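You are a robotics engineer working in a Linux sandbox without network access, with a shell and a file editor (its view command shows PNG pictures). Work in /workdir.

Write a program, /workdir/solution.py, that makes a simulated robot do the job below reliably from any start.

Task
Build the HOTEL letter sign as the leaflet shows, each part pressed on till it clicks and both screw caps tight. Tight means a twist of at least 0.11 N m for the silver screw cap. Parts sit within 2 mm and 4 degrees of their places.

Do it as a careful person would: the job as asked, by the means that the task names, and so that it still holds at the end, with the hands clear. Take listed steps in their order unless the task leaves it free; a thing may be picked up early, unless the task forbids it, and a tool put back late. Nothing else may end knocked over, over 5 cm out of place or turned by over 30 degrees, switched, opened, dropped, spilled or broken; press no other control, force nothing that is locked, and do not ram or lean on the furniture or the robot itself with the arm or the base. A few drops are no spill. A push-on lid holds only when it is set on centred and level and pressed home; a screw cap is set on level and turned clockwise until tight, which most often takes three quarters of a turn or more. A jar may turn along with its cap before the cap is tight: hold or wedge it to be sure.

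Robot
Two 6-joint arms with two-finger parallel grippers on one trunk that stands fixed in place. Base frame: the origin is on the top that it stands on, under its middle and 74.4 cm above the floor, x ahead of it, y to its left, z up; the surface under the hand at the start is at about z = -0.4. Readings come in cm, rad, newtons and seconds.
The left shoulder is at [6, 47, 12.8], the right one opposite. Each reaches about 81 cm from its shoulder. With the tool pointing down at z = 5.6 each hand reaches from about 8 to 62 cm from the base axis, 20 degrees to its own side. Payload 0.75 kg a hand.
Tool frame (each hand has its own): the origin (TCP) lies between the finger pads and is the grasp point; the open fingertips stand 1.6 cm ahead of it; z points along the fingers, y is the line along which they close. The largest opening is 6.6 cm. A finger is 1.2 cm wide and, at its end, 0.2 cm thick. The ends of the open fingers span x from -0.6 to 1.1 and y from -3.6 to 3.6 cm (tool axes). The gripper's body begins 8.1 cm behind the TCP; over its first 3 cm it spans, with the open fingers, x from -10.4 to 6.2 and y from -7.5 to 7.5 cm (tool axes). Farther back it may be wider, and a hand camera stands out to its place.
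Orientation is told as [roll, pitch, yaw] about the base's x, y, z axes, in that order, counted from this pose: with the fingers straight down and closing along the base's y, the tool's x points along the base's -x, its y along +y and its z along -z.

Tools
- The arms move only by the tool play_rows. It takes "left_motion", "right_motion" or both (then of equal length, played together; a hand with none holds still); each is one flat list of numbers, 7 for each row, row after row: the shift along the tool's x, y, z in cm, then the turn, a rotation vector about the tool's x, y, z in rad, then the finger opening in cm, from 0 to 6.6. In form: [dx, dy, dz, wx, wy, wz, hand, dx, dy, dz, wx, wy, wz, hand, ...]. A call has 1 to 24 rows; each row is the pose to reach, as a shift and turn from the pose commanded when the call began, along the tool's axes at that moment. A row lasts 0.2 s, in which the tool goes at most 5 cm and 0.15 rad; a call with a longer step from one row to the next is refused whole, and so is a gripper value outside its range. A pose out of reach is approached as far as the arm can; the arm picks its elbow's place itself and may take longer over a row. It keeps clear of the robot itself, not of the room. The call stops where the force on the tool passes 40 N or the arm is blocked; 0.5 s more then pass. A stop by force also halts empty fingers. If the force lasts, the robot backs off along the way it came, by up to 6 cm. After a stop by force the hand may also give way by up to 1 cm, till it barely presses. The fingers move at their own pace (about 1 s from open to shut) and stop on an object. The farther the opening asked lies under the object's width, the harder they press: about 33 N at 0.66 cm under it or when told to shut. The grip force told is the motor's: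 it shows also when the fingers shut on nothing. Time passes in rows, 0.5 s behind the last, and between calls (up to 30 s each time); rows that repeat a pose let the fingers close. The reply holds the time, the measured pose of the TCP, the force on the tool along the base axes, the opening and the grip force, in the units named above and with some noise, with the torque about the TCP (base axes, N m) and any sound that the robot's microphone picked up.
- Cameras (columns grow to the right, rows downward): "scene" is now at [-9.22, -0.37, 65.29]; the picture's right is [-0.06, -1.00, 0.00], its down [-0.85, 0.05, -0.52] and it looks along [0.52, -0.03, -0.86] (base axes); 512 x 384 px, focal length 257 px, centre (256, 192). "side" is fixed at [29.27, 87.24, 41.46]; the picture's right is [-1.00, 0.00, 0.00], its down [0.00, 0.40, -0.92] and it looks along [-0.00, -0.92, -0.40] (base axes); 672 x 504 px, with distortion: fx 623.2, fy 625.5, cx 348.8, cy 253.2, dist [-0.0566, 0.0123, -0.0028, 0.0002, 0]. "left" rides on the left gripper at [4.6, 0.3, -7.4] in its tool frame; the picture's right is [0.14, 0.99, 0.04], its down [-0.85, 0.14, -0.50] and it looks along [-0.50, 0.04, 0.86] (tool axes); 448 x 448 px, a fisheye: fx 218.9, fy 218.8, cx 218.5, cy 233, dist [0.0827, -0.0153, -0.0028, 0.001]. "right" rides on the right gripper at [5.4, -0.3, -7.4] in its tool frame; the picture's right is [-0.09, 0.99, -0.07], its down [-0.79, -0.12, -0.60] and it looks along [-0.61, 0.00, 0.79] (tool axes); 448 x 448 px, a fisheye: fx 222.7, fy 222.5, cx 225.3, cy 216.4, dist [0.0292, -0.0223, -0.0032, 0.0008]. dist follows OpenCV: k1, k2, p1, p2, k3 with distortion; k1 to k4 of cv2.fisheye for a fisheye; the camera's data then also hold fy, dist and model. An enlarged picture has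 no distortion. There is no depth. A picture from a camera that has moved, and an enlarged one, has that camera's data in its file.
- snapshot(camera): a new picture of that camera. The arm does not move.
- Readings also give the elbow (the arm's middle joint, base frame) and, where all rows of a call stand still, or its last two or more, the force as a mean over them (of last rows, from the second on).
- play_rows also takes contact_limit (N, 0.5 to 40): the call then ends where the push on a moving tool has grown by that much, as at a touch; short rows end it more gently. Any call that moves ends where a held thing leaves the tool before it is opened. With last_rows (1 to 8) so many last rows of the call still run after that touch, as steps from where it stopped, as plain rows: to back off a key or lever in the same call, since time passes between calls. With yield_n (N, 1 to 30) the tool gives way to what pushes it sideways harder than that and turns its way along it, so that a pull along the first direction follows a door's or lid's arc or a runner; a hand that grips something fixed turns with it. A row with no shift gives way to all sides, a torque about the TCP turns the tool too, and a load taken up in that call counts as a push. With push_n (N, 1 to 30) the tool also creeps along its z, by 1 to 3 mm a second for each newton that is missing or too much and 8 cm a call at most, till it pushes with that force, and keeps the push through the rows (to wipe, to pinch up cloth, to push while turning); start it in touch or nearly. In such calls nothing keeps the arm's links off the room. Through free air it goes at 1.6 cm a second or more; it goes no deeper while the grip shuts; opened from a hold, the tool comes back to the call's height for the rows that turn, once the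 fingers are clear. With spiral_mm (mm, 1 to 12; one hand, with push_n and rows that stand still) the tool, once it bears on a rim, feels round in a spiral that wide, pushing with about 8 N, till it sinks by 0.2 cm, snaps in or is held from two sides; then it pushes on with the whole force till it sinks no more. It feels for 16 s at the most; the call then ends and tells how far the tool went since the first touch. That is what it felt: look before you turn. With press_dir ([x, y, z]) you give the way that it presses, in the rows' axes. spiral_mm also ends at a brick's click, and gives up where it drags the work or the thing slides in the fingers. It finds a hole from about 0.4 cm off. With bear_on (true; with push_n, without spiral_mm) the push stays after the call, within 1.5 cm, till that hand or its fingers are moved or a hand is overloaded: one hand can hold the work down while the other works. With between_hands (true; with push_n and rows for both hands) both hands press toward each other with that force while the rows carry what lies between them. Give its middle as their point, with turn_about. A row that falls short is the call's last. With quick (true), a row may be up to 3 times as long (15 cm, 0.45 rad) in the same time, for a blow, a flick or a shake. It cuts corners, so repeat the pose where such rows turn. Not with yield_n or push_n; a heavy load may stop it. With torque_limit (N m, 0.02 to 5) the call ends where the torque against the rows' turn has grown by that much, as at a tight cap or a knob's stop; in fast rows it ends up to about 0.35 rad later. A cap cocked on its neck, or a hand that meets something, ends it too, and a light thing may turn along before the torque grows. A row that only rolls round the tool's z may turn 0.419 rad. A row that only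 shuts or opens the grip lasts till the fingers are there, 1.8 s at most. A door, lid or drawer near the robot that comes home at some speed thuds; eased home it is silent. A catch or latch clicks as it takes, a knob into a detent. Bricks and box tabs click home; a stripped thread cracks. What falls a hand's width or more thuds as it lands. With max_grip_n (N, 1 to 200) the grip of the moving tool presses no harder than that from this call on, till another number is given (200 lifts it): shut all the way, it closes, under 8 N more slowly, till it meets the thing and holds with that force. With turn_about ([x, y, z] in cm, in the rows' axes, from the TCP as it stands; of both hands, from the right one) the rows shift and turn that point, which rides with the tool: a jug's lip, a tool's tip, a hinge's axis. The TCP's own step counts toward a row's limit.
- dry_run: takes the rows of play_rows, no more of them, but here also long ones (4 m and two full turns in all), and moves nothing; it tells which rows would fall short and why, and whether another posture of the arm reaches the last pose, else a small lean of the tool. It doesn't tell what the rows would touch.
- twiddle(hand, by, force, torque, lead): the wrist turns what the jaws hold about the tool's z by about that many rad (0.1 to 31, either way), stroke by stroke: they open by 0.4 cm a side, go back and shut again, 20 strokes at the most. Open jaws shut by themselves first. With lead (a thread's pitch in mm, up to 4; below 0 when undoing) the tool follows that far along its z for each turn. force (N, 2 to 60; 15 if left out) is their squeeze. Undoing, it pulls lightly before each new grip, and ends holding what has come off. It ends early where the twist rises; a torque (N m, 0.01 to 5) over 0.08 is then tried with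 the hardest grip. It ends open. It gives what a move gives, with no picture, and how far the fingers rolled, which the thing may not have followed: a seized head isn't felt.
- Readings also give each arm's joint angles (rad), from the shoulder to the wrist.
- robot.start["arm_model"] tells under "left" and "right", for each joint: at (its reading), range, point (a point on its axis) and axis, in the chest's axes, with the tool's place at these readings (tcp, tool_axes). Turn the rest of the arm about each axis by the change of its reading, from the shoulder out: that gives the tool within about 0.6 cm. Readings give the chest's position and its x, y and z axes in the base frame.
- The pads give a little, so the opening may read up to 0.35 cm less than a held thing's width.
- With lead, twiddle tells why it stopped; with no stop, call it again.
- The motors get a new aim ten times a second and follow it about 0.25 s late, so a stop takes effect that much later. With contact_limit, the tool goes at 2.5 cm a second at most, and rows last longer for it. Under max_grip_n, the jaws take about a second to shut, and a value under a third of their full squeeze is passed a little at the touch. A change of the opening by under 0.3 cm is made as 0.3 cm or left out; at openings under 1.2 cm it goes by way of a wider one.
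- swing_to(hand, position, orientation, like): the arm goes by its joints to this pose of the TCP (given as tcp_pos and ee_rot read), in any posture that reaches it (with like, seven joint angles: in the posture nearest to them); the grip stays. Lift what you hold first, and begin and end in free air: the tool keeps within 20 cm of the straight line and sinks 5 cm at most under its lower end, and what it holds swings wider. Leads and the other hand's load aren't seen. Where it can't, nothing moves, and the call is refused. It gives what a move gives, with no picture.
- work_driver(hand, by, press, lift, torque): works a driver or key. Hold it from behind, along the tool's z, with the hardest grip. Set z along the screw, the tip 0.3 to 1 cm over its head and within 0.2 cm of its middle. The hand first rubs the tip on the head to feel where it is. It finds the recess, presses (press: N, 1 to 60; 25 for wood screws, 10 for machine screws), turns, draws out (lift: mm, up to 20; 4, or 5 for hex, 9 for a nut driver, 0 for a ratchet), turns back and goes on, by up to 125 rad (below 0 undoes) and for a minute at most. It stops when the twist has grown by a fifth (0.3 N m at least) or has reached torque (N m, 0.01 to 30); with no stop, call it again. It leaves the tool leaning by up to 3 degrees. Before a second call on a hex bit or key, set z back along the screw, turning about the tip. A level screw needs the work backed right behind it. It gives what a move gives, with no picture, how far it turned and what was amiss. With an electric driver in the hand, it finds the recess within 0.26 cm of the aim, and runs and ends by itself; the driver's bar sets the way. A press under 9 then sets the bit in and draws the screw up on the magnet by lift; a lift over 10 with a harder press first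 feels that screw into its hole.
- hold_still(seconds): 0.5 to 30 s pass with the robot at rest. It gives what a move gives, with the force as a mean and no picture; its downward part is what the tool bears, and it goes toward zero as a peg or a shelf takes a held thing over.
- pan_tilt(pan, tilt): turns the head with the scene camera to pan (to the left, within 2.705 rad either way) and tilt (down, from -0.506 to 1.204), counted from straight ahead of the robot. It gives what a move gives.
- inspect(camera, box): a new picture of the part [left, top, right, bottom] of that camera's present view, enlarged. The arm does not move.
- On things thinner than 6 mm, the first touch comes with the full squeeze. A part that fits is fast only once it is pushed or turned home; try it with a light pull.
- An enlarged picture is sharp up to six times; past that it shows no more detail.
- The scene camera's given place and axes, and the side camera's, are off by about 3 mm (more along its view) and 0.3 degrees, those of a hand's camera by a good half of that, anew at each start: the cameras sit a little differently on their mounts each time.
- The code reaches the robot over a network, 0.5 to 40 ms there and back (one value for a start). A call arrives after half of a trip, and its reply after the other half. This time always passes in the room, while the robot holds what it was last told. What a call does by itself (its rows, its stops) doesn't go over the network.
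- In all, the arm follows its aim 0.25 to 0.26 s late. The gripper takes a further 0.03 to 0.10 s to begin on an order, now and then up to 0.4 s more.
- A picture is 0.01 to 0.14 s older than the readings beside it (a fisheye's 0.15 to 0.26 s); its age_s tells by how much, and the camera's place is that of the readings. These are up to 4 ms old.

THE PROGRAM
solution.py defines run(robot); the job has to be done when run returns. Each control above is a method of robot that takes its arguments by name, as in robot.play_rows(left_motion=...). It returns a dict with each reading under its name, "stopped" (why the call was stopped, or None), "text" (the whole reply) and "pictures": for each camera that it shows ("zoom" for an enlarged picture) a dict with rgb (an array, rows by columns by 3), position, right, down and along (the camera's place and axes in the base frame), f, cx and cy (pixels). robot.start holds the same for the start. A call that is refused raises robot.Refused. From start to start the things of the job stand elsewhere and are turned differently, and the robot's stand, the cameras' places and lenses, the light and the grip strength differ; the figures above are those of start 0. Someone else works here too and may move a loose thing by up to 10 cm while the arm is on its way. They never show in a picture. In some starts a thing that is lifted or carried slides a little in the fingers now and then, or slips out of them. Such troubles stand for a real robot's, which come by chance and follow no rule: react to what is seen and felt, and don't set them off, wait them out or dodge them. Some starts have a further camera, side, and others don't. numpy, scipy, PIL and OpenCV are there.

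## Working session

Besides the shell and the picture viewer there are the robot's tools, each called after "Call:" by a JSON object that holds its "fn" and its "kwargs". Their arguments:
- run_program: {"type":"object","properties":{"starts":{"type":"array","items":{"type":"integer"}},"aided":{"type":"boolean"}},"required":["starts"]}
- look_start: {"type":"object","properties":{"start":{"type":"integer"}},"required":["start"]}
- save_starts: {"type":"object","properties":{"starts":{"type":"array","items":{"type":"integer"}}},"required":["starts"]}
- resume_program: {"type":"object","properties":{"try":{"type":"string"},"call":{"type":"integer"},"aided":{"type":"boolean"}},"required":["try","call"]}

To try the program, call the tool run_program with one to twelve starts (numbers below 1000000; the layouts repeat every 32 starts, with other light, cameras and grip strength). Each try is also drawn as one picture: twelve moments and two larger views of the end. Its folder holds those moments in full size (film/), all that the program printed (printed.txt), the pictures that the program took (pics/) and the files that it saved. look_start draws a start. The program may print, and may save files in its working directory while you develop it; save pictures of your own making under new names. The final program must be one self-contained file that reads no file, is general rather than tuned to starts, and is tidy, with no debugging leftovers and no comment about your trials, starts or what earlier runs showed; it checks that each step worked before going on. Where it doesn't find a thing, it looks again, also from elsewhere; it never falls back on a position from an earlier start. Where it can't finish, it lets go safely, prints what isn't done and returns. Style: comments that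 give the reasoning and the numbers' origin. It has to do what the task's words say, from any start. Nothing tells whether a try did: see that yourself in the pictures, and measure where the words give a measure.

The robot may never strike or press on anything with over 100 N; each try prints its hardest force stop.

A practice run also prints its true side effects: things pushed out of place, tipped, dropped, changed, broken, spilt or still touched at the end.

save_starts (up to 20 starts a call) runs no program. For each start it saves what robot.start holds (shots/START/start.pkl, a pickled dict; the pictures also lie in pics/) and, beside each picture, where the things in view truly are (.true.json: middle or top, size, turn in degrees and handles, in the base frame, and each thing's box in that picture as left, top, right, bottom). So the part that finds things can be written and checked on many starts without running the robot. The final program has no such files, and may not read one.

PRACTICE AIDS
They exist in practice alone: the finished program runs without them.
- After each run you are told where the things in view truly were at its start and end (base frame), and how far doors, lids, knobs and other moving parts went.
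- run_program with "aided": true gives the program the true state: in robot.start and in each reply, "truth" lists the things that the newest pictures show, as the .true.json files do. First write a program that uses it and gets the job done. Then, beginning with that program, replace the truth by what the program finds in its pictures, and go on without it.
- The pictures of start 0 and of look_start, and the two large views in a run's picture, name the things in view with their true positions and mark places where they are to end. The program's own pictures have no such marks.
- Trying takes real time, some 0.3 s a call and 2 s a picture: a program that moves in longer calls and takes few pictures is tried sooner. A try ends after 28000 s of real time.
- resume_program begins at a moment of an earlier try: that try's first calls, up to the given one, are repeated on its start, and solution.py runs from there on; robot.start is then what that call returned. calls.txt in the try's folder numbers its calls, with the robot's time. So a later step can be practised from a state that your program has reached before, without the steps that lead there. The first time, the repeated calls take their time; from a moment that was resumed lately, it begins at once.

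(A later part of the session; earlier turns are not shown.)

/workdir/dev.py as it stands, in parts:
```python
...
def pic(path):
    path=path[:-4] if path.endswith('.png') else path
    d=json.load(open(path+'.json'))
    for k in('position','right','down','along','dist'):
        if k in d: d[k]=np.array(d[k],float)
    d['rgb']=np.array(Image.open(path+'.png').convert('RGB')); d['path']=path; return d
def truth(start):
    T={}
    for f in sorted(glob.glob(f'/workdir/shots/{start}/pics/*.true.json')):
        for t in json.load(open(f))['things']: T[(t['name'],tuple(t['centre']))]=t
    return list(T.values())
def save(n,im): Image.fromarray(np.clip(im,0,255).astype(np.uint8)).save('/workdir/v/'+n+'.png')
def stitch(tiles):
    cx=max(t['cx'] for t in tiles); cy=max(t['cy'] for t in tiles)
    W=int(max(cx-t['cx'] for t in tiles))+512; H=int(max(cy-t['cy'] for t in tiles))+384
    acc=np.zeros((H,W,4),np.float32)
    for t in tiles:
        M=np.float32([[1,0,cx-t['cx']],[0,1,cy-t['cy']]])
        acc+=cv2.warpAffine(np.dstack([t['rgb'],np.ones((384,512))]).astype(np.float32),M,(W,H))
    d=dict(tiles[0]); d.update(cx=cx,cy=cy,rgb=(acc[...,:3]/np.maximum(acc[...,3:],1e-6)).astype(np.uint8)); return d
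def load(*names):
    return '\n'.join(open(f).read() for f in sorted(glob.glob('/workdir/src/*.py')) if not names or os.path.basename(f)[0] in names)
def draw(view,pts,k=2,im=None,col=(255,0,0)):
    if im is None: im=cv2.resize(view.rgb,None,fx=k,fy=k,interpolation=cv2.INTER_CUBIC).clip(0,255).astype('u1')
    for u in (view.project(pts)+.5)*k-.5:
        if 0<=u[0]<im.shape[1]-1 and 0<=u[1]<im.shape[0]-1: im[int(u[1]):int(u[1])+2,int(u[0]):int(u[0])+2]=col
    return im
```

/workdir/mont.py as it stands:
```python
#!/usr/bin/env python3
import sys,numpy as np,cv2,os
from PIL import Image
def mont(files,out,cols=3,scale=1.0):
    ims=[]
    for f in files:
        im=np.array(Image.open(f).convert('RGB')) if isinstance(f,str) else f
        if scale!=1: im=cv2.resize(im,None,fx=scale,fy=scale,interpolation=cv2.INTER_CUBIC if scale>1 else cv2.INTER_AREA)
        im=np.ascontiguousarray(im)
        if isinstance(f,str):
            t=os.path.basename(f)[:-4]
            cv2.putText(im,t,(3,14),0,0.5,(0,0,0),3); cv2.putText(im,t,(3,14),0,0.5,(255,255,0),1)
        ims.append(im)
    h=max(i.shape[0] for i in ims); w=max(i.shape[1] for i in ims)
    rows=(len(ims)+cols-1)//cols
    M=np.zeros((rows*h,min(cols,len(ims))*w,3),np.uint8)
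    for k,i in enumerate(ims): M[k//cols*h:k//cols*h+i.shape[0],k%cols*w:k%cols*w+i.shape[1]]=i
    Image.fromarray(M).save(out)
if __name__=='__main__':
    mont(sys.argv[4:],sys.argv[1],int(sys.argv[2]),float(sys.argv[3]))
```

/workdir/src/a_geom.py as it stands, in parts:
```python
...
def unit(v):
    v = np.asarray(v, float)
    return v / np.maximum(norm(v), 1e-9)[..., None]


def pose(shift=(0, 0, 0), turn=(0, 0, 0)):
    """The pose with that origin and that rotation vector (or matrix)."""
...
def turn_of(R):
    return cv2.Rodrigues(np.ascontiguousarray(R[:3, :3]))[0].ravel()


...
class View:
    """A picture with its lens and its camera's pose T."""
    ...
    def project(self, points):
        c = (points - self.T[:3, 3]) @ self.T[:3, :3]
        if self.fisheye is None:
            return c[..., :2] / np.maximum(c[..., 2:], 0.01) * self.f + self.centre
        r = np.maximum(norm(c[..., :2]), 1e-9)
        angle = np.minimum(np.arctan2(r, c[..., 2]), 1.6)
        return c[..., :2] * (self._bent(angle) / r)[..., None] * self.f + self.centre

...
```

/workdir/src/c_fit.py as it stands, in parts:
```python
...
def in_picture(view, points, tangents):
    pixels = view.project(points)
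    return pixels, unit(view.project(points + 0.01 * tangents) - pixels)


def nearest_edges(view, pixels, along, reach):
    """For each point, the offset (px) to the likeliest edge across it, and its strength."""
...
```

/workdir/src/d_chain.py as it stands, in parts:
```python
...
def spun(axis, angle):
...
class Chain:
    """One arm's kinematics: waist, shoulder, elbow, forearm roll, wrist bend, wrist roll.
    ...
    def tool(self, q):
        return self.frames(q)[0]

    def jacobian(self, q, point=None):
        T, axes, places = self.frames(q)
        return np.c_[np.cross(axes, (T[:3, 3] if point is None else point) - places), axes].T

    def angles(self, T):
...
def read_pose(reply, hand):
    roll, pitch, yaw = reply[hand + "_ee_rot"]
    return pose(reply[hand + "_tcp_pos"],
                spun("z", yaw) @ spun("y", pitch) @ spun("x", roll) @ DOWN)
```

View /workdir/start0/pics/000_scene.png

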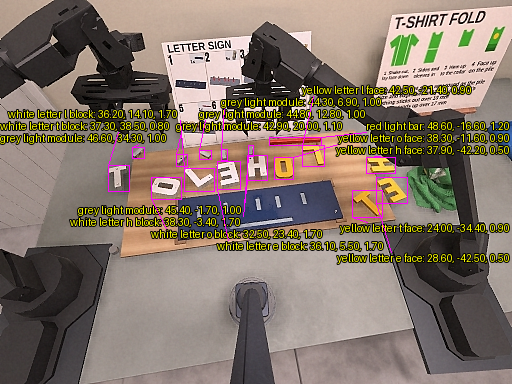

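```bash
cd /workdir && cat t8.py; cat stats.py; python3 - <<'E'
from dev import *
for t in truth(0): print(t)
st=pickle.load(open('shots/0/start.pkl','rb'))
print(st['arm_model']['left'])
print(st.keys())
d=stitch([pic(f) for f in sorted(glob.glob('runs/005_start0/pics/*zoom.png'))[:8]])
save('m0',d['rgb']);print(d['rgb'].shape)
E
ls runs; du -sh runs
```

```text
from dev import *
exec(load(*'abcd'))
res=50
x,z=np.meshgrid(np.arange(-3.5,4,1/res),np.arange(-8,2.5,1/res))
ims=[]
for side in (-1,1):
    acc=[]
    for s in range(32):
        st=pickle.load(open(f'shots/{s}/start.pkl','rb'))
        for h in ('left','right'):
            v=View(st['pictures'][h]); v.T=inv(read_pose(st,h))@v.T
            acc.append(v.sample(v.project(np.stack([x,x*0+side*3.3,z],-1))))
            if side==1: ims.append(np.r_[v.T[:3,3],v.T[:3,2],v.T[0,0]])
    im=(np.median(acc,0)*2.5).clip(0,255).astype('u1')
    for a in range(-3,4):
        for b in range(-8,3): cv2.circle(im,(int((a+3.5)*res),int((b+8)*res)),1 if a or b else 3,(255,0,0),-1)
    if side==-1: A=im
ims=np.array(ims); print(ims.min(0),ims.max(0))
# across
y,z=np.meshgrid(np.arange(2,9,1/res),np.arange(-8,2.5,1/res)); acc=[]
for s in range(32):
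    st=pickle.load(open(f'shots/{s}/start.pkl','rb'))
    for h in ('left','right'):
        v=View(st['pictures'][h]); v.T=inv(read_pose(st,h))@v.T
        acc.append(v.sample(v.project(np.stack([np.minimum(0.6+(1.6-z)*0.31,2.6),y,z],-1))))
C=(np.median(acc,0)*2.5).clip(0,255).astype('u1')
for a in range(2,9):
    for b in range(-8,3): cv2.circle(C,(int((a-2+.3)*res),int((b+8)*res)),1 if a-3 or b else 3,(255,0,0),-1)
save('a',np.hstack([A,im,C]))
import json,pickle,numpy as np,glob
for i in range(32):
    T={}
    s=pickle.load(open(f'shots/{i}/start.pkl','rb'))
    for f in glob.glob(f'shots/{i}/pics/*.true.json'):
        for t in json.load(open(f))['things']: T[(t['name'],tuple(t['centre']))]=t
    print(i,len(T),'f',s['pictures']['scene']['f'],s['pictures']['scene']['position'],s['pictures']['scene'].get('model'),s['pictures']['scene']['rgb'].shape,[ (c,p['f'],p.get('model')) for c,p in s['pictures'].items() if c!='scene'],s['head pan, tilt'])
    print('   mod',[(t['centre'],t['tilt']) for k,t in T.items() if 'module' in k[0]])
    print('   odd',[(k[0][-7:],t['centre'],t['tilt']) for k,t in T.items() if 'module' not in k[0] and (t['tilt']!=0 or 'bar' in k[0])], {tuple(t['size']) for t in T.values()})
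{'name': 'grey light module', 'centre': [46.6, 34.3, 1.0], 'size': [1.1, 3.8, 1.4], 'yaw': -18.0, 'tilt': 90, 'foot_top_z': [0.4, 1.6], 'box': [163, 392, 197, 419]}
{'name': 'grey light module', 'centre': [42.9, 20.0, 1.1], 'size': [1.1, 3.8, 1.4], 'yaw': -127.0, 'tilt': 0, 'foot_top_z': [0.4, 1.8], 'box': [223, 324, 250, 344]}
{'name': 'grey light module', 'centre': [44.8, 12.8, 1.0], 'size': [1.1, 3.8, 1.4], 'yaw': 153.0, 'tilt': 90, 'foot_top_z': [0.4, 1.6], 'box': [218, 297, 244, 317]}
{'name': 'grey light module', 'centre': [44.3, 6.9, 1.0], 'size': [1.1, 3.8, 1.4], 'yaw': -95.0, 'tilt': 90, 'foot_top_z': [0.4, 1.6], 'box': [228, 282, 254, 294]}
{'name': 'grey light module', 'centre': [45.4, -1.7, 1.0], 'size': [1.1, 3.8, 1.4], 'yaw': -111.0, 'tilt': 90, 'foot_top_z': [0.4, 1.6], 'box': [230, 257, 255, 268]}
{'name': 'white letter h block', 'centre': [38.3, -3.4, 1.7], 'size': [5.3, 7.6, 2.6], 'yaw': 92.0, 'tilt': 0, 'foot_top_z': [0.4, 3.0], 'box': [263, 242, 313, 269]}
{'name': 'white letter o block', 'centre': [32.5, 23.4, 1.7], 'size': [5.3, 7.6, 2.6], 'yaw': 166.0, 'tilt': 0, 'foot_top_z': [0.4, 3.0], 'box': [290, 321, 345, 373]}
{'name': 'white letter t block', 'centre': [37.3, 38.5, 0.8], 'size': [5.3, 7.6, 2.6], 'yaw': -76.0, 'tilt': 0, 'foot_top_z': [-0.4, 2.1], 'box': [223, 414, 305, 468]}
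{'name': 'white letter e block', 'centre': [36.1, 5.5, 1.7], 'size': [5.3, 7.6, 2.6], 'yaw': 102.0, 'tilt': 0, 'foot_top_z': [0.4, 3.0], 'box': [271, 264, 327, 297]}
{'name': 'white letter l block', 'centre': [36.2, 14.1, 1.7], 'size': [5.3, 7.6, 2.6], 'yaw': -54.0, 'tilt': 0, 'foot_top_z': [0.4, 3.0], 'box': [272, 287, 328, 332]}
{'name': 'yellow letter h face', 'centre': [37.9, -42.2, 0.5], 'size': [5.3, 7.6, 1.0], 'yaw': -175.0, 'tilt': 7, 'foot_top_z': [-0.4, 1.5], 'box': [292, 182, 318, 193]}
{'name': 'yellow letter o face', 'centre': [38.3, -11.6, 0.9], 'size': [5.3, 7.6, 1.0], 'yaw': -89.0, 'tilt': 0, 'foot_top_z': [0.4, 1.4], 'box': [270, 231, 315, 246]}
{'name': 'yellow letter t face', 'centre': [24.0, -34.4, 0.9], 'size': [5.3, 7.6, 1.0], 'yaw': -59.0, 'tilt': 0, 'foot_top_z': [0.4, 1.4], 'box': [348, 191, 388, 206]}
{'name': 'yellow letter e face', 'centre': [28.6, -42.5, 0.5], 'size': [5.3, 7.6, 1.0], 'yaw': 111.0, 'tilt': 8, 'foot_top_z': [-0.4, 1.5], 'box': [327, 182, 369, 192]}
{'name': 'yellow letter l face', 'centre': [42.5, -21.4, 0.9], 'size': [5.3, 7.6, 1.0], 'yaw': 94.0, 'tilt': 0, 'foot_top_z': [0.4, 1.4], 'box': [253, 212, 295, 227]}
{'name': 'red light bar', 'centre': [48.6, -16.6, 1.2], 'size': [17.1, 1.1, 1.6], 'yaw': 91.0, 'tilt': 0, 'foot_top_z': [0.4, 2.0], 'box': [226, 207, 247, 250]}
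{'at': [0.85888, 0.01815, 0.0, 1.34862, 0.0, 1.79682, 0.85591], 'range': [[-3.05433, 3.05433], [-1.81514, 1.22173], [0.0, 0.0], [0.03491, 3.10669], [-3.05433, 3.05433], [-1.8326, 2.19911], [-3.05433, 3.05433]], 'point': [[6.0, 47.0, -4.8], [6.0, 47.0, 0.0], [6.0, 47.0, 0.0], [10.24, 42.08, 29.89], [23.04, 27.25, 33.94], [29.43, 19.84, 35.97], [29.28, 20.01, 25.5]], 'axis': [[0.0, 0.0, -1.0], [0.7572, 0.6532, 0.0], [0.0, 0.0, 0.0], [0.7572, 0.6532, 0.0], [-0.6397, 0.7414, -0.2027], [0.7572, 0.6532, 0.0], [0.0144, -0.0166, 0.9998]], 'slides': [False, False, False, False, False, False, False], 'tcp': [29.16, 20.17, 16.0], 'tool_axes': [[-0.9999, 0.0021, 0.0136], [0.0023, 0.9999, 0.0166], [-0.0136, 0.0166, -0.9998]]}
dict_keys(['stopped', 'text', 't', 'left_tcp_pos', 'left_ee_rot', 'left_contact_force', 'left_ft_torque', 'left_gripper_width', 'left_grasp_force', 'left_joint angles', 'left_elbow', 'right_tcp_pos', 'right_ee_rot', 'right_contact_force', 'right_ft_torque', 'right_gripper_width', 'right_grasp_force', 'right_joint angles', 'right_elbow', 'chest position', 'chest axes', 'head pan, tilt', 'pictures', 'arm_model'])
(705, 1564, 3)
003_start0
004_start0
004_start1
004_start11
004_start17
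004_start2
004_start3
004_start30
004_start7
005_start0
005_start24
005_start5
005_start8
210M	runs
```

View /workdir/v/m0.png

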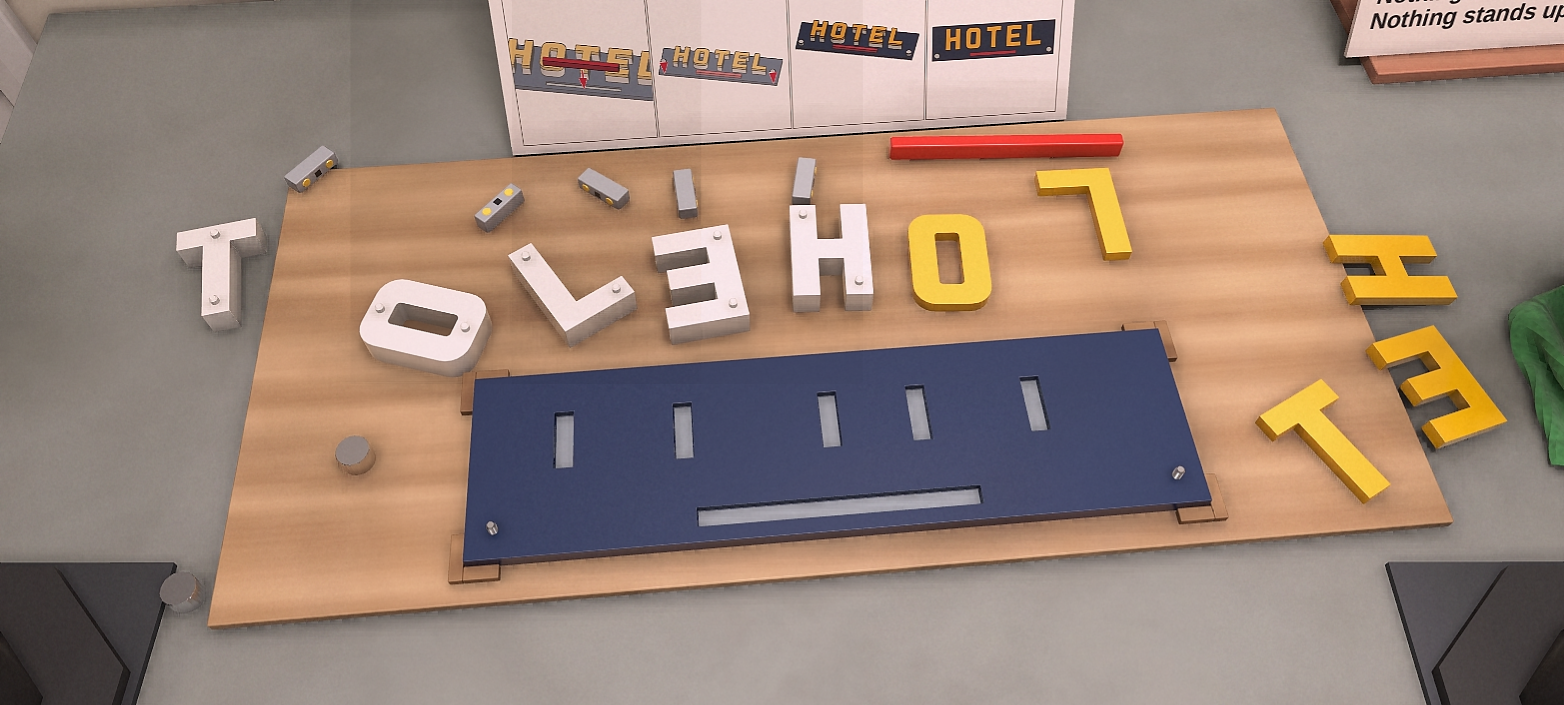

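```bash
cd /workdir && ls runs/005_start0/pics | grep png | tr '\n' ' ' ; ls v; python3 - <<'E'
from dev import *
L=pickle.load(open('runs/005_start0/log.pkl','rb'))
print(L[14][2]['text'])
st=pickle.load(open('shots/0/start.pkl','rb'));print(st['text'])
E
```

```text
000_left.png 000_right.png 000_scene.png 000_side.png 004_scene.png 005_zoom.png 006_zoom.png 007_zoom.png 008_zoom.png 009_zoom.png 010_zoom.png 011_zoom.png 012_zoom.png 015_left.png 017_left.png 020_left.png 022_left.png 024_left.png 026_left.png 029_left.png 031_left.png 033_left.png 036_left.png 038_left.png 040_left.png 043_left.png 045_left.png 047_left.png 050_left.png 052_left.png 054_left.png 057_left.png 059_left.png 061_left.png 064_left.png 066_left.png 067_zoom.png 073_left.png 078_left.png 082_left.png 087_left.png 091_left.png 096_left.png 101_left.png 105_left.png 110_left.png 114_left.png 119_left.png 124_left.png 128_left.png 133_left.png 137_left.png 145_zoom.png 148_zoom.png 152_right.png 155_right.png 157_right.png 159_right.png 161_right.png 164_right.png 166_right.png 168_right.png 170_right.png 173_right.png 175_right.png 177_right.png 179_right.png 182_right.png 184_right.png 186_right.png 188_right.png 191_right.png 193_right.png 195_right.png 197_right.png 200_right.png 202_right.png 203_zoom.png 206_right.png 211_right.png 215_right.png 219_right.png 224_right.png 228_right.png 232_right.png 236_right.png 241_right.png 245_right.png 249_right.png 254_right.png 258_right.png 262_right.png 266_right.png 271_right.png 277_zoom.png 279_zoom.png a.png
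b.png
c.png
m0.png
sc0.png
sc1.png
sc2.png
sc3.png
taken
t: 0.0
left_tcp_pos: [29.16, 20.17, 28.81]
left_ee_rot: [0.017, 0.014, -0.001]
left_contact_force: [0.6, 0.7, 0.1]
left_ft_torque: [-0.03, -0.01, -0.03]
left_gripper_width: 6.59
left_grasp_force: 0.1
left_joint angles: [0.859, 0.017, 0.0, 1.349, 0.0, 1.798, 0.855]
left_elbow: [10.29, 42.11, 42.7]
right_tcp_pos: [34.9, -4.26, 21.05]
right_ee_rot: [-0.021, 0.015, 0.007]
right_contact_force: [-0.2, -0.6, 0.6]
right_ft_torque: [0.0, 0.01, 0.02]
right_gripper_width: 6.59
right_grasp_force: 0.0
right_joint angles: [0.976, 0.675, 0.0, 0.607, 0.002, 1.885, 0.969]
right_elbow: [19.09, -27.61, 32.5]
chest position: [-0.01, -0.01, 12.81]
chest axes: [[1.0, -0.0003, 0.0], [0.0003, 1.0, 0.0], [0.0, 0.0, 1.0]]
head pan, tilt: [-0.056, 1.028]
```

```bash
cd /workdir && cat > t9.py <<'E'
from dev import *
exec(load(*'abcd'))
np.set_printoptions(precision=1,linewidth=200)
s=5
L=pickle.load(open(f'runs/005_start{s}/log.pkl','rb'))
st=pickle.load(open(f'shots/{s}/start.pkl','rb'))
h='left'
ch=Chain(st['arm_model'][h],np.array(st['chest position']))
prev=None
for n,k,r,dt in L:
    if n!='play_rows' or h+'_motion' not in k: continue
    p,e=r['cmd']; C=pose(p,spun('z',e[2])@spun('y',e[1])@spun('x',e[0])@DOWN)
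    qc=ch.angles(C); q=ch.angles(read_pose(r,h))
    d=np.sign(np.round(qc-prev,4)) if prev is not None else qc*0; prev=qc
    W=np.r_[r.get(h+'_mean force',r[h+'_contact_force']),np.array(r[h+'_ft_torque'])*100]
    tau=ch.jacobian(q).T@W/100
    print(''.join('-0+'[int(x)+1] for x in d),' '.join('%5.1f'%x for x in (q-qc)*1e3),'|',' '.join('%5.2f'%x for x in tau),'|',' '.join('%4.2f'%x for x in q[1:3]),'OOR' if 'reach' in r['text'] else '')
E
python3 t9.py
```

```text
000000  -6.7   6.5  -0.2   1.6   1.1  -9.3 | -0.08 -0.44 -0.44 -0.07 -0.05 -0.05 | 0.44 1.53 
-+-0+-   4.8   5.7  18.0  -0.6  -3.5   7.1 |  0.01  0.35  1.35 -0.03  0.76  0.02 | 0.49 1.41 
-+-0+-   3.9   6.6  22.7   0.5  -5.2   7.0 |  0.10  0.55  1.44  0.09  0.96  0.07 | 0.83 0.88 
-+-0+-  42.0 -29.2  77.5   3.7 -23.6  48.0 |  0.08  0.05  0.29  0.02  0.47  0.07 | 1.25 0.08 OOR
+-00++  45.6 -201.3 467.6   3.3 -225.7  41.2 | -0.03 -0.51 -1.49 -0.02 -1.48 -0.05 | 1.06 0.47 
+-+0-+  52.4 -52.9 156.9   1.1 -67.6  52.4 |  0.02 -0.37 -1.63 -0.07 -1.13 -0.06 | 0.76 1.05 
--+0--  61.0 -57.9 143.5  -1.3 -56.5  68.0 |  0.10 -0.06 -1.31  0.10 -0.88  0.05 | 0.51 1.32 
++-0++  48.8 -81.4 181.4   0.1 -70.0  45.4 |  0.03  0.40  1.40 -0.05  0.88 -0.04 | 0.77 1.06 
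+-+0--  61.3 -43.8 108.8   0.5 -36.6  74.8 | -0.07 -0.17 -1.20 -0.03 -0.71  0.05 | 0.39 1.55 
++-0++  55.7 -66.2 145.9   4.5 -54.9  54.5 | -0.04  0.36  1.44 -0.10  0.93 -0.07 | 0.62 1.13 
--+0-+  71.0 -49.6 109.9   1.6 -35.5  58.4 | -0.01 -0.15 -1.12 -0.10 -0.66 -0.06 | 0.31 1.57 
-+-0+-  56.7 -79.8 156.4   0.7 -54.7  54.3 | -0.01  0.26  1.17 -0.04  0.65  0.03 | 0.45 1.40 
+--0++  63.9 -58.4 122.0   3.4 -40.2  60.1 |  0.02  0.29  1.19 -0.03  0.70 -0.05 | 0.47 1.32 
-+-0--  59.3 -66.6 150.9   2.5 -56.3  64.8 |  0.05  0.40  1.37  0.07  0.81  0.03 | 0.64 1.29 
++-0+-  56.5 -63.2 146.6   2.4 -58.0  64.7 |  0.13  0.48  1.46  0.07  0.87  0.04 | 0.69 1.15 
--++--  70.1 -54.0 117.4  -6.8 -44.7  72.0 | -0.11 -0.05 -1.10  0.01 -0.67  0.00 | 0.35 1.70 
-+--+-  49.9 -91.3 196.4  -1.8 -89.4  43.7 |  0.18  0.43  1.43  0.03  0.87  0.04 | 0.68 1.22 
++--++  44.1 -182.4 385.1  -3.2 -180.8  25.9 |  0.04  0.51  1.50 -0.06  1.23 -0.00 | 0.92 0.64 
+-++--  57.4 -40.0 120.4   3.3 -56.7  57.3 | -0.31 -0.02 -1.20 -0.04 -0.82  0.03 | 0.58 1.34 
-+----  49.4 -98.1 213.1  -6.1 -92.2  39.9 |  0.10  0.37  1.37  0.02  0.96  0.08 | 0.76 1.09 
++--++  43.8 -102.5 219.3   4.8 -89.7  53.1 | -0.01  0.54  1.45  0.11  1.00 -0.05 | 0.78 0.96 
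+-++-+  61.2 -42.6 130.7  -1.2 -59.5  51.2 | -0.11 -0.22 -1.43 -0.05 -0.99 -0.08 | 0.67 1.17 
-+--++  49.7 -108.6 235.3   4.7 -101.1  39.1 | -0.11  0.60  1.65 -0.06  1.15 -0.04 | 0.83 0.90 
++-0++  47.2 -111.7 241.6   4.7 -104.4  37.6 |  0.15  0.67  1.65  0.04  1.10 -0.09 | 0.83 0.90 
++-0++  44.4 -110.2 238.9   4.4 -104.0  38.9 |  0.05  0.54  1.59 -0.01  1.12 -0.03 | 0.83 0.89 
++-0++  42.0 -111.0 240.9   4.5 -105.2  39.4 | -0.11  0.71  1.76 -0.04  1.18 -0.06 | 0.84 0.89 
++-0++  41.6 -110.7 240.2   4.1 -105.7  39.1 | -0.07  0.54  1.64 -0.03  1.16 -0.01 | 0.84 0.88 
++-0++  40.9 -111.8 241.4   4.1 -105.8  38.4 | -0.04  0.59  1.53 -0.01  1.03 -0.04 | 0.84 0.88 
++-0++  41.9 -111.8 241.8   4.2 -106.3  39.4 |  0.04  0.74  1.70 -0.01  1.12 -0.05 | 0.85 0.87 
--+0--  44.4 -108.3 235.5   4.2 -103.5  41.9 |  0.06  0.14  0.59  0.01  0.47 -0.02 | 0.85 0.87 
--+0--  46.9 -104.0 227.6   4.2 -99.9  44.4 | -0.08 -0.13 -0.04 -0.01  0.05 -0.01 | 0.85 0.87 
--+0--  48.9 -101.6 223.1   5.1 -100.5  46.3 | -0.03 -0.62 -0.85  0.01 -0.44  0.01 | 0.85 0.87 
--+0--  50.6 -98.1 223.1   4.2 -101.4  48.1 |  0.05 -0.52 -1.05  0.01 -0.65  0.04 | 0.85 0.88 
--+0--  50.5 -94.4 218.8   2.4 -99.8  50.3 |  0.05 -0.31 -1.05  0.03 -0.76 -0.02 | 0.85 0.88 
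--+0--  51.2 -91.1 216.0   1.9 -96.7  53.1 |  0.30 -0.44 -1.20  0.13 -0.80  0.04 | 0.85 0.88 
--+0--  50.8 -89.5 219.1   3.6 -100.0  52.4 |  0.14 -0.40 -1.33  0.13 -0.95  0.07 | 0.84 0.89 
--+0--  51.2 -86.2 220.3   3.6 -100.0  52.9 | -0.02 -0.18 -1.27  0.02 -1.05  0.04 | 0.84 0.90 
--+0--  51.3 -82.9 217.0   2.1 -98.3  53.2 |  0.06 -0.30 -1.52  0.07 -1.19  0.04 | 0.84 0.90 
--+0--  50.6 -80.0 214.1   2.9 -96.5  52.4 |  0.12 -0.35 -1.66  0.09 -1.26  0.03 | 0.84 0.90 
++-0++  42.5 -85.6 224.6   3.0 -101.4  42.3 | -0.08  0.05 -0.87 -0.01 -0.81 -0.05 | 0.84 0.90 
+-+0-+  42.3 -80.9 215.2   3.0 -96.8  42.1 | -0.13 -0.22 -1.56 -0.04 -1.26 -0.06 | 0.84 0.91 
+-+0-+  43.1 -78.9 210.2   3.1 -93.7  42.9 | -0.12 -0.22 -1.51 -0.04 -1.18 -0.03 | 0.84 0.91 
+-+0-+  43.2 -76.6 208.2   3.1 -94.0  42.9 | -0.11 -0.13 -1.38 -0.00 -1.15 -0.03 | 0.83 0.92 
+-+0-+  44.0 -75.2 204.8   3.2 -92.0  43.7 | -0.08 -0.07 -1.55 -0.01 -1.30 -0.05 | 0.83 0.93 
+-+0-+  43.3 -72.0 199.3   3.2 -89.7  42.9 | -0.24 -0.42 -1.66 -0.08 -1.19 -0.05 | 0.82 0.94 
-+-0+-  44.4 -78.7 211.3   3.2 -95.0  44.1 |  0.01  0.17 -0.63  0.03 -0.67 -0.02 | 0.82 0.94 
-+-0+-  46.0 -85.5 223.3   2.3 -97.5  45.9 | -0.10  0.53  0.35 -0.04 -0.01 -0.01 | 0.82 0.94 
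-+-0+-  47.2 -93.4 230.6   2.3 -101.4  47.0 | -0.11  0.87  1.11 -0.00  0.52 -0.00 | 0.82 0.93 
-+-0+-  47.9 -100.7 231.4   2.7 -103.0  47.6 |  0.14  0.70  1.29  0.08  0.74  0.03 | 0.82 0.92 
-+-0+-  49.2 -106.3 234.8   3.2 -102.2  48.9 |  0.28  0.64  1.49  0.13  0.95  0.02 | 0.82 0.91 
-+-0+-  50.7 -109.1 237.5   2.3 -103.8  50.4 |  0.11  0.39  1.44  0.09  1.05  0.04 | 0.83 0.90 
-+-0+-  52.1 -109.7 238.4   2.3 -104.1  51.9 | -0.07  0.54  1.63  0.06  1.16  0.07 | 0.83 0.89 
-+-0+-  50.8 -113.2 245.3   2.3 -107.5  52.6 | -0.01  0.67  1.64  0.03  1.10  0.06 | 0.84 0.88 
-+-0+-  51.9 -113.4 245.5   2.3 -107.5  53.7 |  0.13  0.63  1.63  0.09  1.14  0.07 | 0.85 0.87 
-+-0+-  51.5 -116.2 251.3   2.2 -110.5  53.3 | -0.04  0.62  1.65  0.05  1.15  0.06 | 0.85 0.86 
+-+0-+  46.4 -84.8 222.5   3.1 -100.1  48.2 | -0.04 -0.24 -1.43  0.05 -1.12  0.01 | 0.85 0.88 
0--0+0  46.7 -84.2 226.5   2.2 -102.0  48.7 |  0.12  0.22 -0.63  0.12 -0.71  0.01 | 0.85 0.88 
0--0+0  46.3 -86.1 234.1   2.2 -107.7  48.3 | -0.17  0.20 -0.78 -0.05 -0.85  0.01 | 0.85 0.89 
0--0+0  47.2 -85.9 236.3   1.8 -104.3  49.4 | -0.07  0.95  0.49 -0.04 -0.06  0.01 | 0.85 0.88 
0--0+0  47.0 -85.7 240.9   2.7 -107.3  49.0 |  0.00  1.05  0.58  0.04 -0.05 -0.02 | 0.85 0.88 
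00-0+0  46.3 -87.3 244.1   3.6 -107.2  48.2 |  0.11  0.98  0.59  0.07 -0.02 -0.00 | 0.85 0.88 
00+0-0  46.4 -89.0 240.3   2.7 -105.7  48.4 |  0.14  0.46 -0.46  0.08 -0.65  0.01 | 0.85 0.88 
0++0-0  46.7 -88.7 234.7   1.7 -102.2  47.9 | -0.01  0.49 -0.09  0.02 -0.29  0.01 | 0.85 0.88 
0++0-0  47.2 -89.2 230.5   1.8 -101.9  49.3 |  0.10  0.35 -0.71  0.07 -0.79 -0.00 | 0.85 0.88 
0++0-0  47.1 -88.1 226.2   2.3 -102.3  49.0 | -0.02 -0.15 -1.21  0.03 -1.00  0.03 | 0.85 0.88 
0++0-0  46.8 -89.1 222.8   2.7 -101.5  47.6 |  0.06 -0.34 -1.28  0.04 -0.97 -0.01 | 0.85 0.88 
0++0-0  46.6 -89.7 222.4   2.7 -100.4  47.4 |  0.22 -0.53 -1.48  0.09 -1.04 -0.03 | 0.85 0.89 
0++0-0  46.6 -89.1 216.2   2.7 -94.9  47.4 |  0.01 -0.25 -1.00  0.02 -0.74  0.05 | 0.85 0.89 
0++0-0  45.9 -90.1 220.1   3.5 -100.5  46.5 | -0.05 -0.39 -1.30  0.00 -0.95 -0.01 | 0.85 0.89 
0++0-0  46.2 -90.5 218.2   3.6 -98.2  46.8 | -0.08 -0.38 -1.40 -0.00 -1.04  0.02 | 0.85 0.90 
0++0-0  46.5 -91.0 214.6   3.1 -97.3  48.1 |  0.03 -0.22 -0.84  0.02 -0.59 -0.01 | 0.85 0.90 
0--0++  46.7 -91.0 234.6   2.2 -102.4  38.1 | -0.01  0.77  0.60 -0.04  0.10 -0.06 | 0.85 0.90 
```

```bash
cd /workdir && cat > t9.py <<'E'
from dev import *
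exec(load(*'abcd'))
np.set_printoptions(precision=1,linewidth=200)
shown=0
for s in (0,5,8,24):
  L=pickle.load(open(f'runs/005_start{s}/log.pkl','rb'))
  st=pickle.load(open(f'shots/{s}/start.pkl','rb'))
  for h in ('left','right'):
    ch=Chain(st['arm_model'][h],np.array(st['chest position']))
    prev=None; out=[]
    for n,k,r,dt in L:
        if n!='play_rows' or h+'_motion' not in k: continue
        if 'reach' in r['text']: break
        p,e=r['cmd']; C=pose(p,spun('z',e[2])@spun('y',e[1])@spun('x',e[0])@DOWN)
        qc=ch.angles(C); q=ch.angles(read_pose(r,h))
        d=qc-prev if prev is not None else qc*0; prev=qc
        out.append(' '.join('%4d'%x for x in d*1e3)+' | '+' '.join('%3d'%round(x) for x in (q-qc)*1e3)+' | '+' '.join('%4.2f'%x for x in q[1:3]))
    print(s,h,len(out))
    if len(out)>60 and not shown: print('\n'.join(out)); shown=1
E
python3 t9.py
```

```text
0 left 3
0 right 9
5 left 3
5 right 9
8 left 3
8 right 9
24 left 3
24 right 9
```

```bash
cd /workdir && cat > t8.py <<'E'
from dev import *
exec(load(*'abcd'))
ims=[]
for n in ('145_zoom','148_zoom'):
    im=pic('runs/005_start8/pics/'+sorted(os.path.basename(f) for f in glob.glob('runs/005_start8/pics/*zoom.png'))[9 if n[2]=='5' else 10])['rgb']
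    ims.append(((im/255.)**.55*255).astype('u1'))
fs=sorted(glob.glob('runs/005_start8/pics/*left.png'))[1:]
for i in (1,4):
    im=pic(fs[i])['rgb']; ims.append(cv2.resize(((im/255.)**.55*255).astype('u1')[112:],None,fx=1.5,fy=1.5))
mont(ims,'v/a.png',2)
E
python3 t8.py
```

```text
(no output)
```

View /workdir/v/a.png

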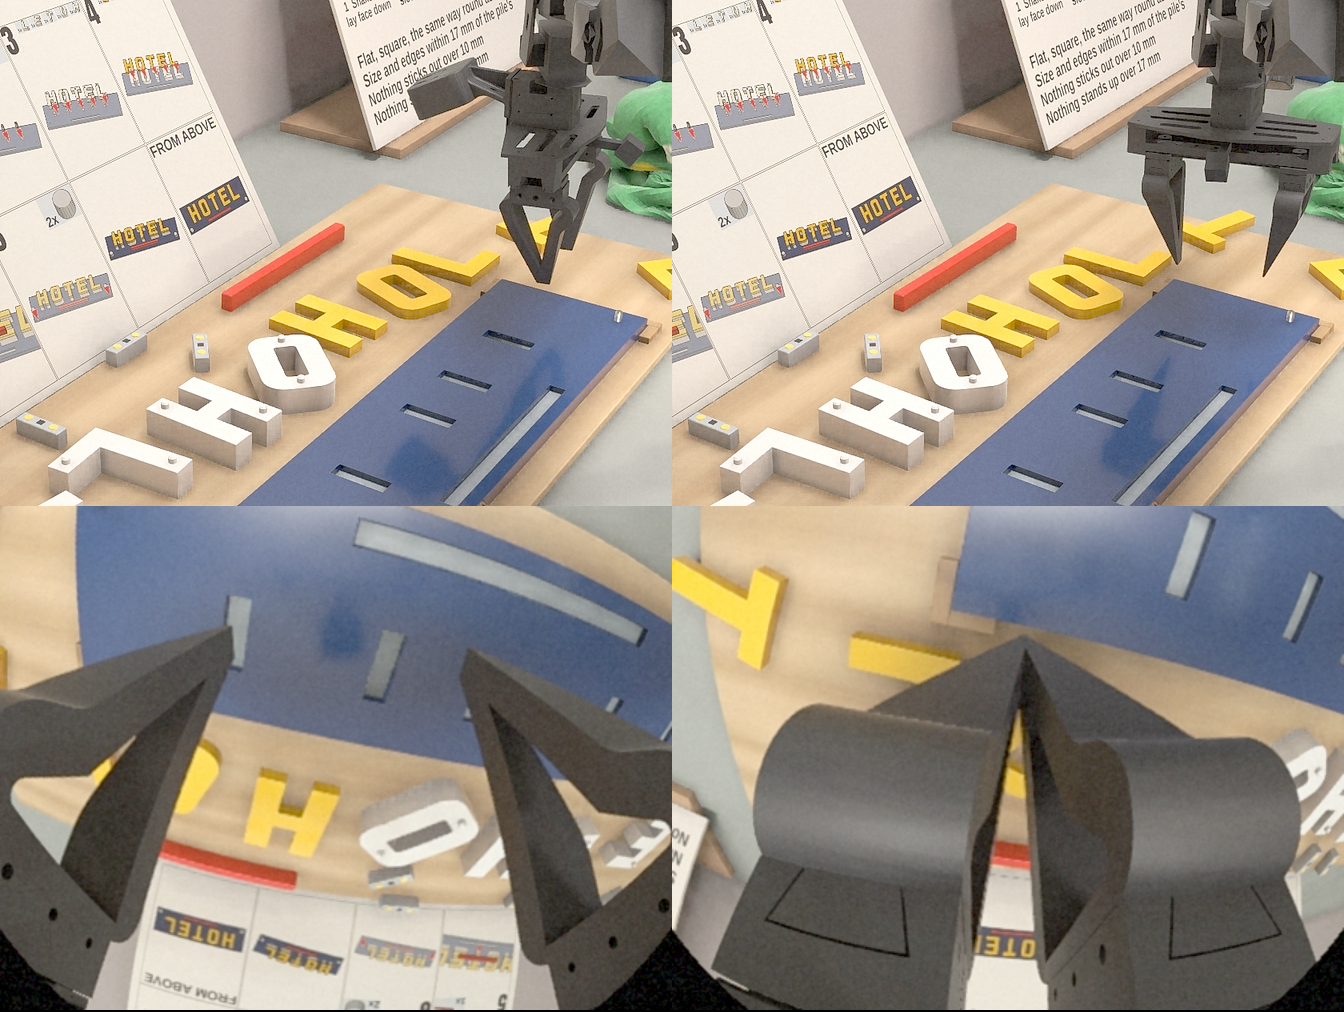

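```bash
cd /workdir && cat > t8.py <<'E'
from dev import *
from scipy.optimize import least_squares
exec(load(*'abcd'))
V=[]
for s in range(32):
    st=pickle.load(open(f'shots/{s}/start.pkl','rb'))
    for j,h in enumerate(('left','right')):
        v=View(st['pictures'][h]); v.T=inv(read_pose(st,h))@v.T; M=v.T
        V.append((2*s+j,v,st[h+'_gripper_width']))
        if s in (0,5,8,24):
            L=pickle.load(open(f'runs/005_start{s}/log.pkl','rb'))
            W=[r[h+'_gripper_width'] for n,k,r,dt in L if h+'_motion' in k]
            fs=sorted(glob.glob(f'runs/005_start{s}/pics/*{h}.png'))[1:]
            for i in (1,2,3,4):
                v=View(pic(fs[i])); v.T=M; V.append((2*s+j,v,W[i]))
            print(W[:5])
# tip: x0 x1 yi yo z ; base (z=-3): x0 x1 yi yo ; ymid
g=np.array([-.3,.85,0,.2,1.6,-1,2.4,.2,1.6,0.])
def edges(g,w):
    P=[];T=[]
    for sd in(-1,1):
        f=lambda x,y,z:np.array([x,sd*(w/2+y)+g[9],z])
        E=[(f(g[1],g[3],g[4]),f(g[6],g[8],-3),14,.8)]
        if w>2.5: E+=[(f(g[0],g[2],g[4]),f(g[5],g[7],-3),14,1),(f(g[0],g[2],g[4]),f(g[1],g[2],g[4]),5,.85)]
        elif w>1: E+=[(f(g[0],g[2],g[4]),f(g[1],g[2],g[4]),5,.85)]
        for a,b,n,e in E:
            for u in np.linspace(.15 if n==5 else .05,e,n): P.append(a+u*(b-a));T.append(unit(b-a))
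    return np.array(P),np.array(T)
x=np.r_[g,np.zeros(64*3)]; x0=x.copy(); sd=np.r_[[.5,.5,.5,.05,.5,.5,.5,.5,.5,.5],[.17]*192]
for reach in (14,10,7,5,3,3,2):
    O=[]
    for c,v,w in V:
        P,T=edges(x[:10],w); px,al=in_picture(v,P+x[10+3*c:13+3*c],T); o,s=nearest_edges(v,px,al,reach); n=al[:,::-1]*[1,-1]
        O.append((px+o[:,None]*n,n,s))
    def res(x):
        return np.concatenate([((v.project(edges(x[:10],w)[0]+x[10+3*c:13+3*c])-o[0])*o[1]).sum(1)*o[2] for (c,v,w),o in zip(V,O)]+[(x-x0)/sd*.5])
    for it in range(2):
        r=res(x); J=np.zeros((len(r),len(x))); own=np.concatenate([[c]*len(o[0]) for (c,v,w),o in zip(V,O)])
        for i in range(13):
            d=np.zeros(len(x)); d[i if i<10 else slice(i,None,3)]=1e-4; col=(res(x+d)-r)[:len(own)]/1e-4
            if i<10: J[:len(own),i]=col
            else: J[np.arange(len(own)),i+3*own]=col
        J[len(own):]=np.diag(.5/sd); wt=1/(1+(r/(reach/4))**2); wt[len(own):]=1
        x=x-np.linalg.solve(J.T@(J*wt[:,None]),J.T@(wt*r))
    print(reach,x[:10],np.median(abs(r)),x[10:].reshape(-1,3).std(0))
ims=[draw(v,edges(x[:10],w)[0]+x[10+3*c:13+3*c],2)[300:620,150:750] for c,v,w in V[1:5]+V[20:24]]
mont(ims,'v/a.png',2)
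E
python3 t8.py
```

```text
[6.59, 6.59, 3.0, 1.2, 0.0]
[6.59, 6.59, 3.0, 1.2, 0.0]
[6.6, 6.6, 2.99, 1.21, 0.0]
[6.6, 6.6, 2.99, 1.21, 0.0]
[6.6, 6.6, 2.99, 1.19, 0.0]
[6.6, 6.6, 2.99, 1.19, 0.0]
[6.6, 6.6, 3.01, 1.21, 0.0]
[6.6, 6.6, 3.01, 1.21, 0.0]
14 [-0.181  0.743 -0.002  0.436  1.579 -1.666  2.096  0.407  1.649 -0.025] 0.6922978855226678 [0.102 0.106 0.197]
10 [-0.156  0.818 -0.01   0.149  1.548 -1.799  1.827  0.446  1.971 -0.023] 0.21012743563926128 [0.115 0.107 0.201]
7 [-0.149  0.863 -0.014  0.064  1.554 -1.817  1.776  0.454  2.059 -0.023] 0.15114400935142203 [0.118 0.107 0.207]
5 [-0.148  0.864 -0.014  0.065  1.55  -1.818  1.769  0.455  2.074 -0.022] 0.14812555609407202 [0.118 0.107 0.207]
3 [-0.149  0.86  -0.014  0.077  1.549 -1.82   1.761  0.456  2.097 -0.022] 0.1422617896681912 [0.119 0.107 0.205]
3 [-0.149  0.859 -0.014  0.079  1.549 -1.821  1.755  0.456  2.115 -0.022] 0.14008214613116182 [0.119 0.107 0.202]
2 [-0.15   0.851 -0.013  0.104  1.551 -1.824  1.743  0.458  2.154 -0.022] 0.13665864619885615 [0.119 0.107 0.199]
```

View /workdir/v/a.png

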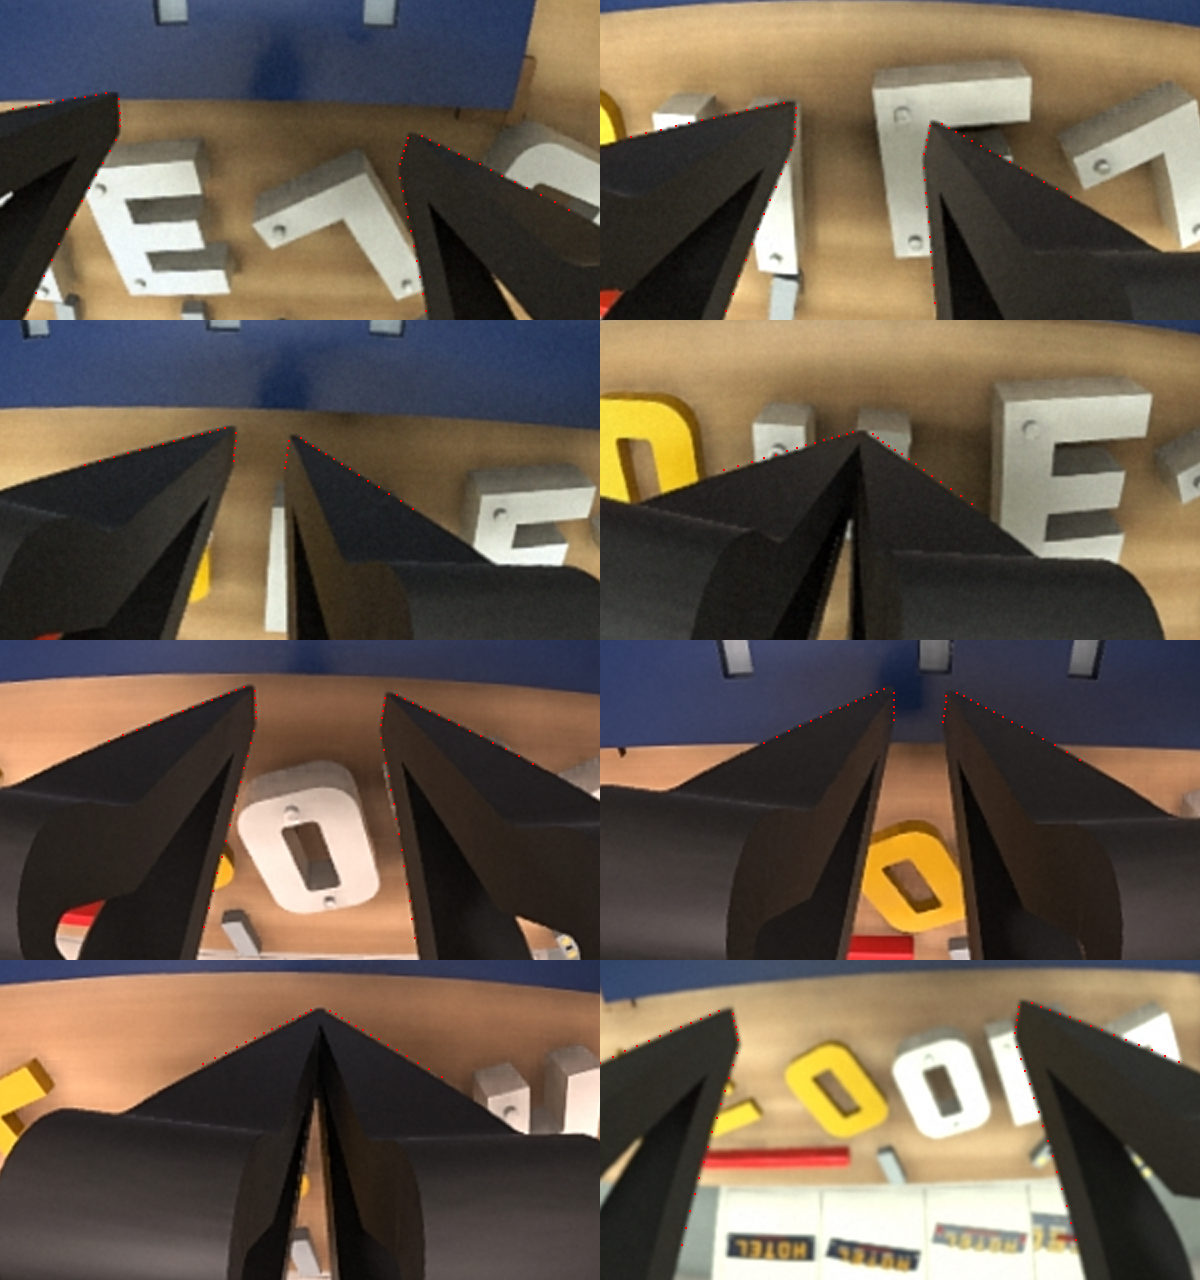

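```bash
cd /workdir
cat > build.py <<'E'
#!/usr/bin/env python3
"""build.py [letters] [extra.py]: concatenates src/*.py (and a dev extra) into solution.py"""
import sys,glob,os
a=sys.argv[1:]; letters=[x for x in a if not x.endswith('.py')]
fs=[f for f in sorted(glob.glob('/workdir/src/*.py')) if not letters or os.path.basename(f)[0] in letters[0]]+[x for x in a if x.endswith('.py')]
s=''.join(open(f).read() for f in fs); compile(s,'solution.py','exec'); open('/workdir/solution.py','w').write(s); print(len(s.splitlines()),'lines')
E
chmod +x build.py; mkdir -p x; cat > x/track.py <<'E'

import pickle
def euler(T):
    R=T[:3,:3]@DOWN
    return [float(np.arctan2(R[2,1],R[2,2])),float(-np.arcsin(R[2,0])),float(np.arctan2(R[1,0],R[0,0]))]
def run(robot):
    log=[]; h='left'; rng=np.random.default_rng(0)
    robot.swing_to(hand='right',position=[25,-47,26],orientation=[0,0,0])
    ch=Chain(robot.start['arm_model'][h],np.array(robot.start['chest position']))
    st={}
    def rec(tag,r): 
        st['q']=ch.angles(read_pose(r,h)); log.append((tag,st['aim'].copy(),st['q'],r['t'],r['text']))
    def swing(q,tag='swing'):
        T=ch.tool(q); r=robot.swing_to(hand=h,position=T[:3,3].tolist(),orientation=euler(T)); st['aim']=q; rec(tag,r)
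    def play(qs,tag):
        A=inv(ch.tool(st['aim'])); rows=[]
        for q in qs:
            D=A@ch.tool(q); rows+=[*D[:3,3],*turn_of(D),6.6]
        r=robot.play_rows(left_motion=[float(x) for x in rows]); st['aim']=np.array(qs[-1]); rec(tag,r)
    for p,yaw in (((28,25,9),0),((30,10,9),1),((28,-3,9),-1.5),((40,35,9),.5)):
        q0=ch.angles(pose(p,spun('z',yaw)@DOWN)); swing(q0); swing(q0,'same')
        for j in (0,1,2,4,5):
            for d in [1]*10+[-1]*16+[1]*6:
                play([st['aim']+np.eye(6)[j]*d*(.003 if j in(1,2) else .002)],'j%d'%j)
        for k in range(6):
            qt=q0+rng.normal(0,.01,6)
            amp=np.array([.008,.02,.02,.008,.008,.012])
            play([qt+amp*(1-i/16)*(1 if i//2%2 else -1) for i in range(17)],'dither')
        for k in range(6):
            qt=q0+rng.normal(0,.01,6); d=np.array([.02,.04,-.04,.02,.02,.03])
            play([qt-d,qt-d]+[qt-d*(1-i/6) for i in range(1,7)],'oneway')
    pickle.dump(log,open('log.pkl','wb'))
E
./build.py abcd x/track.py
```

```text
598 lines
```

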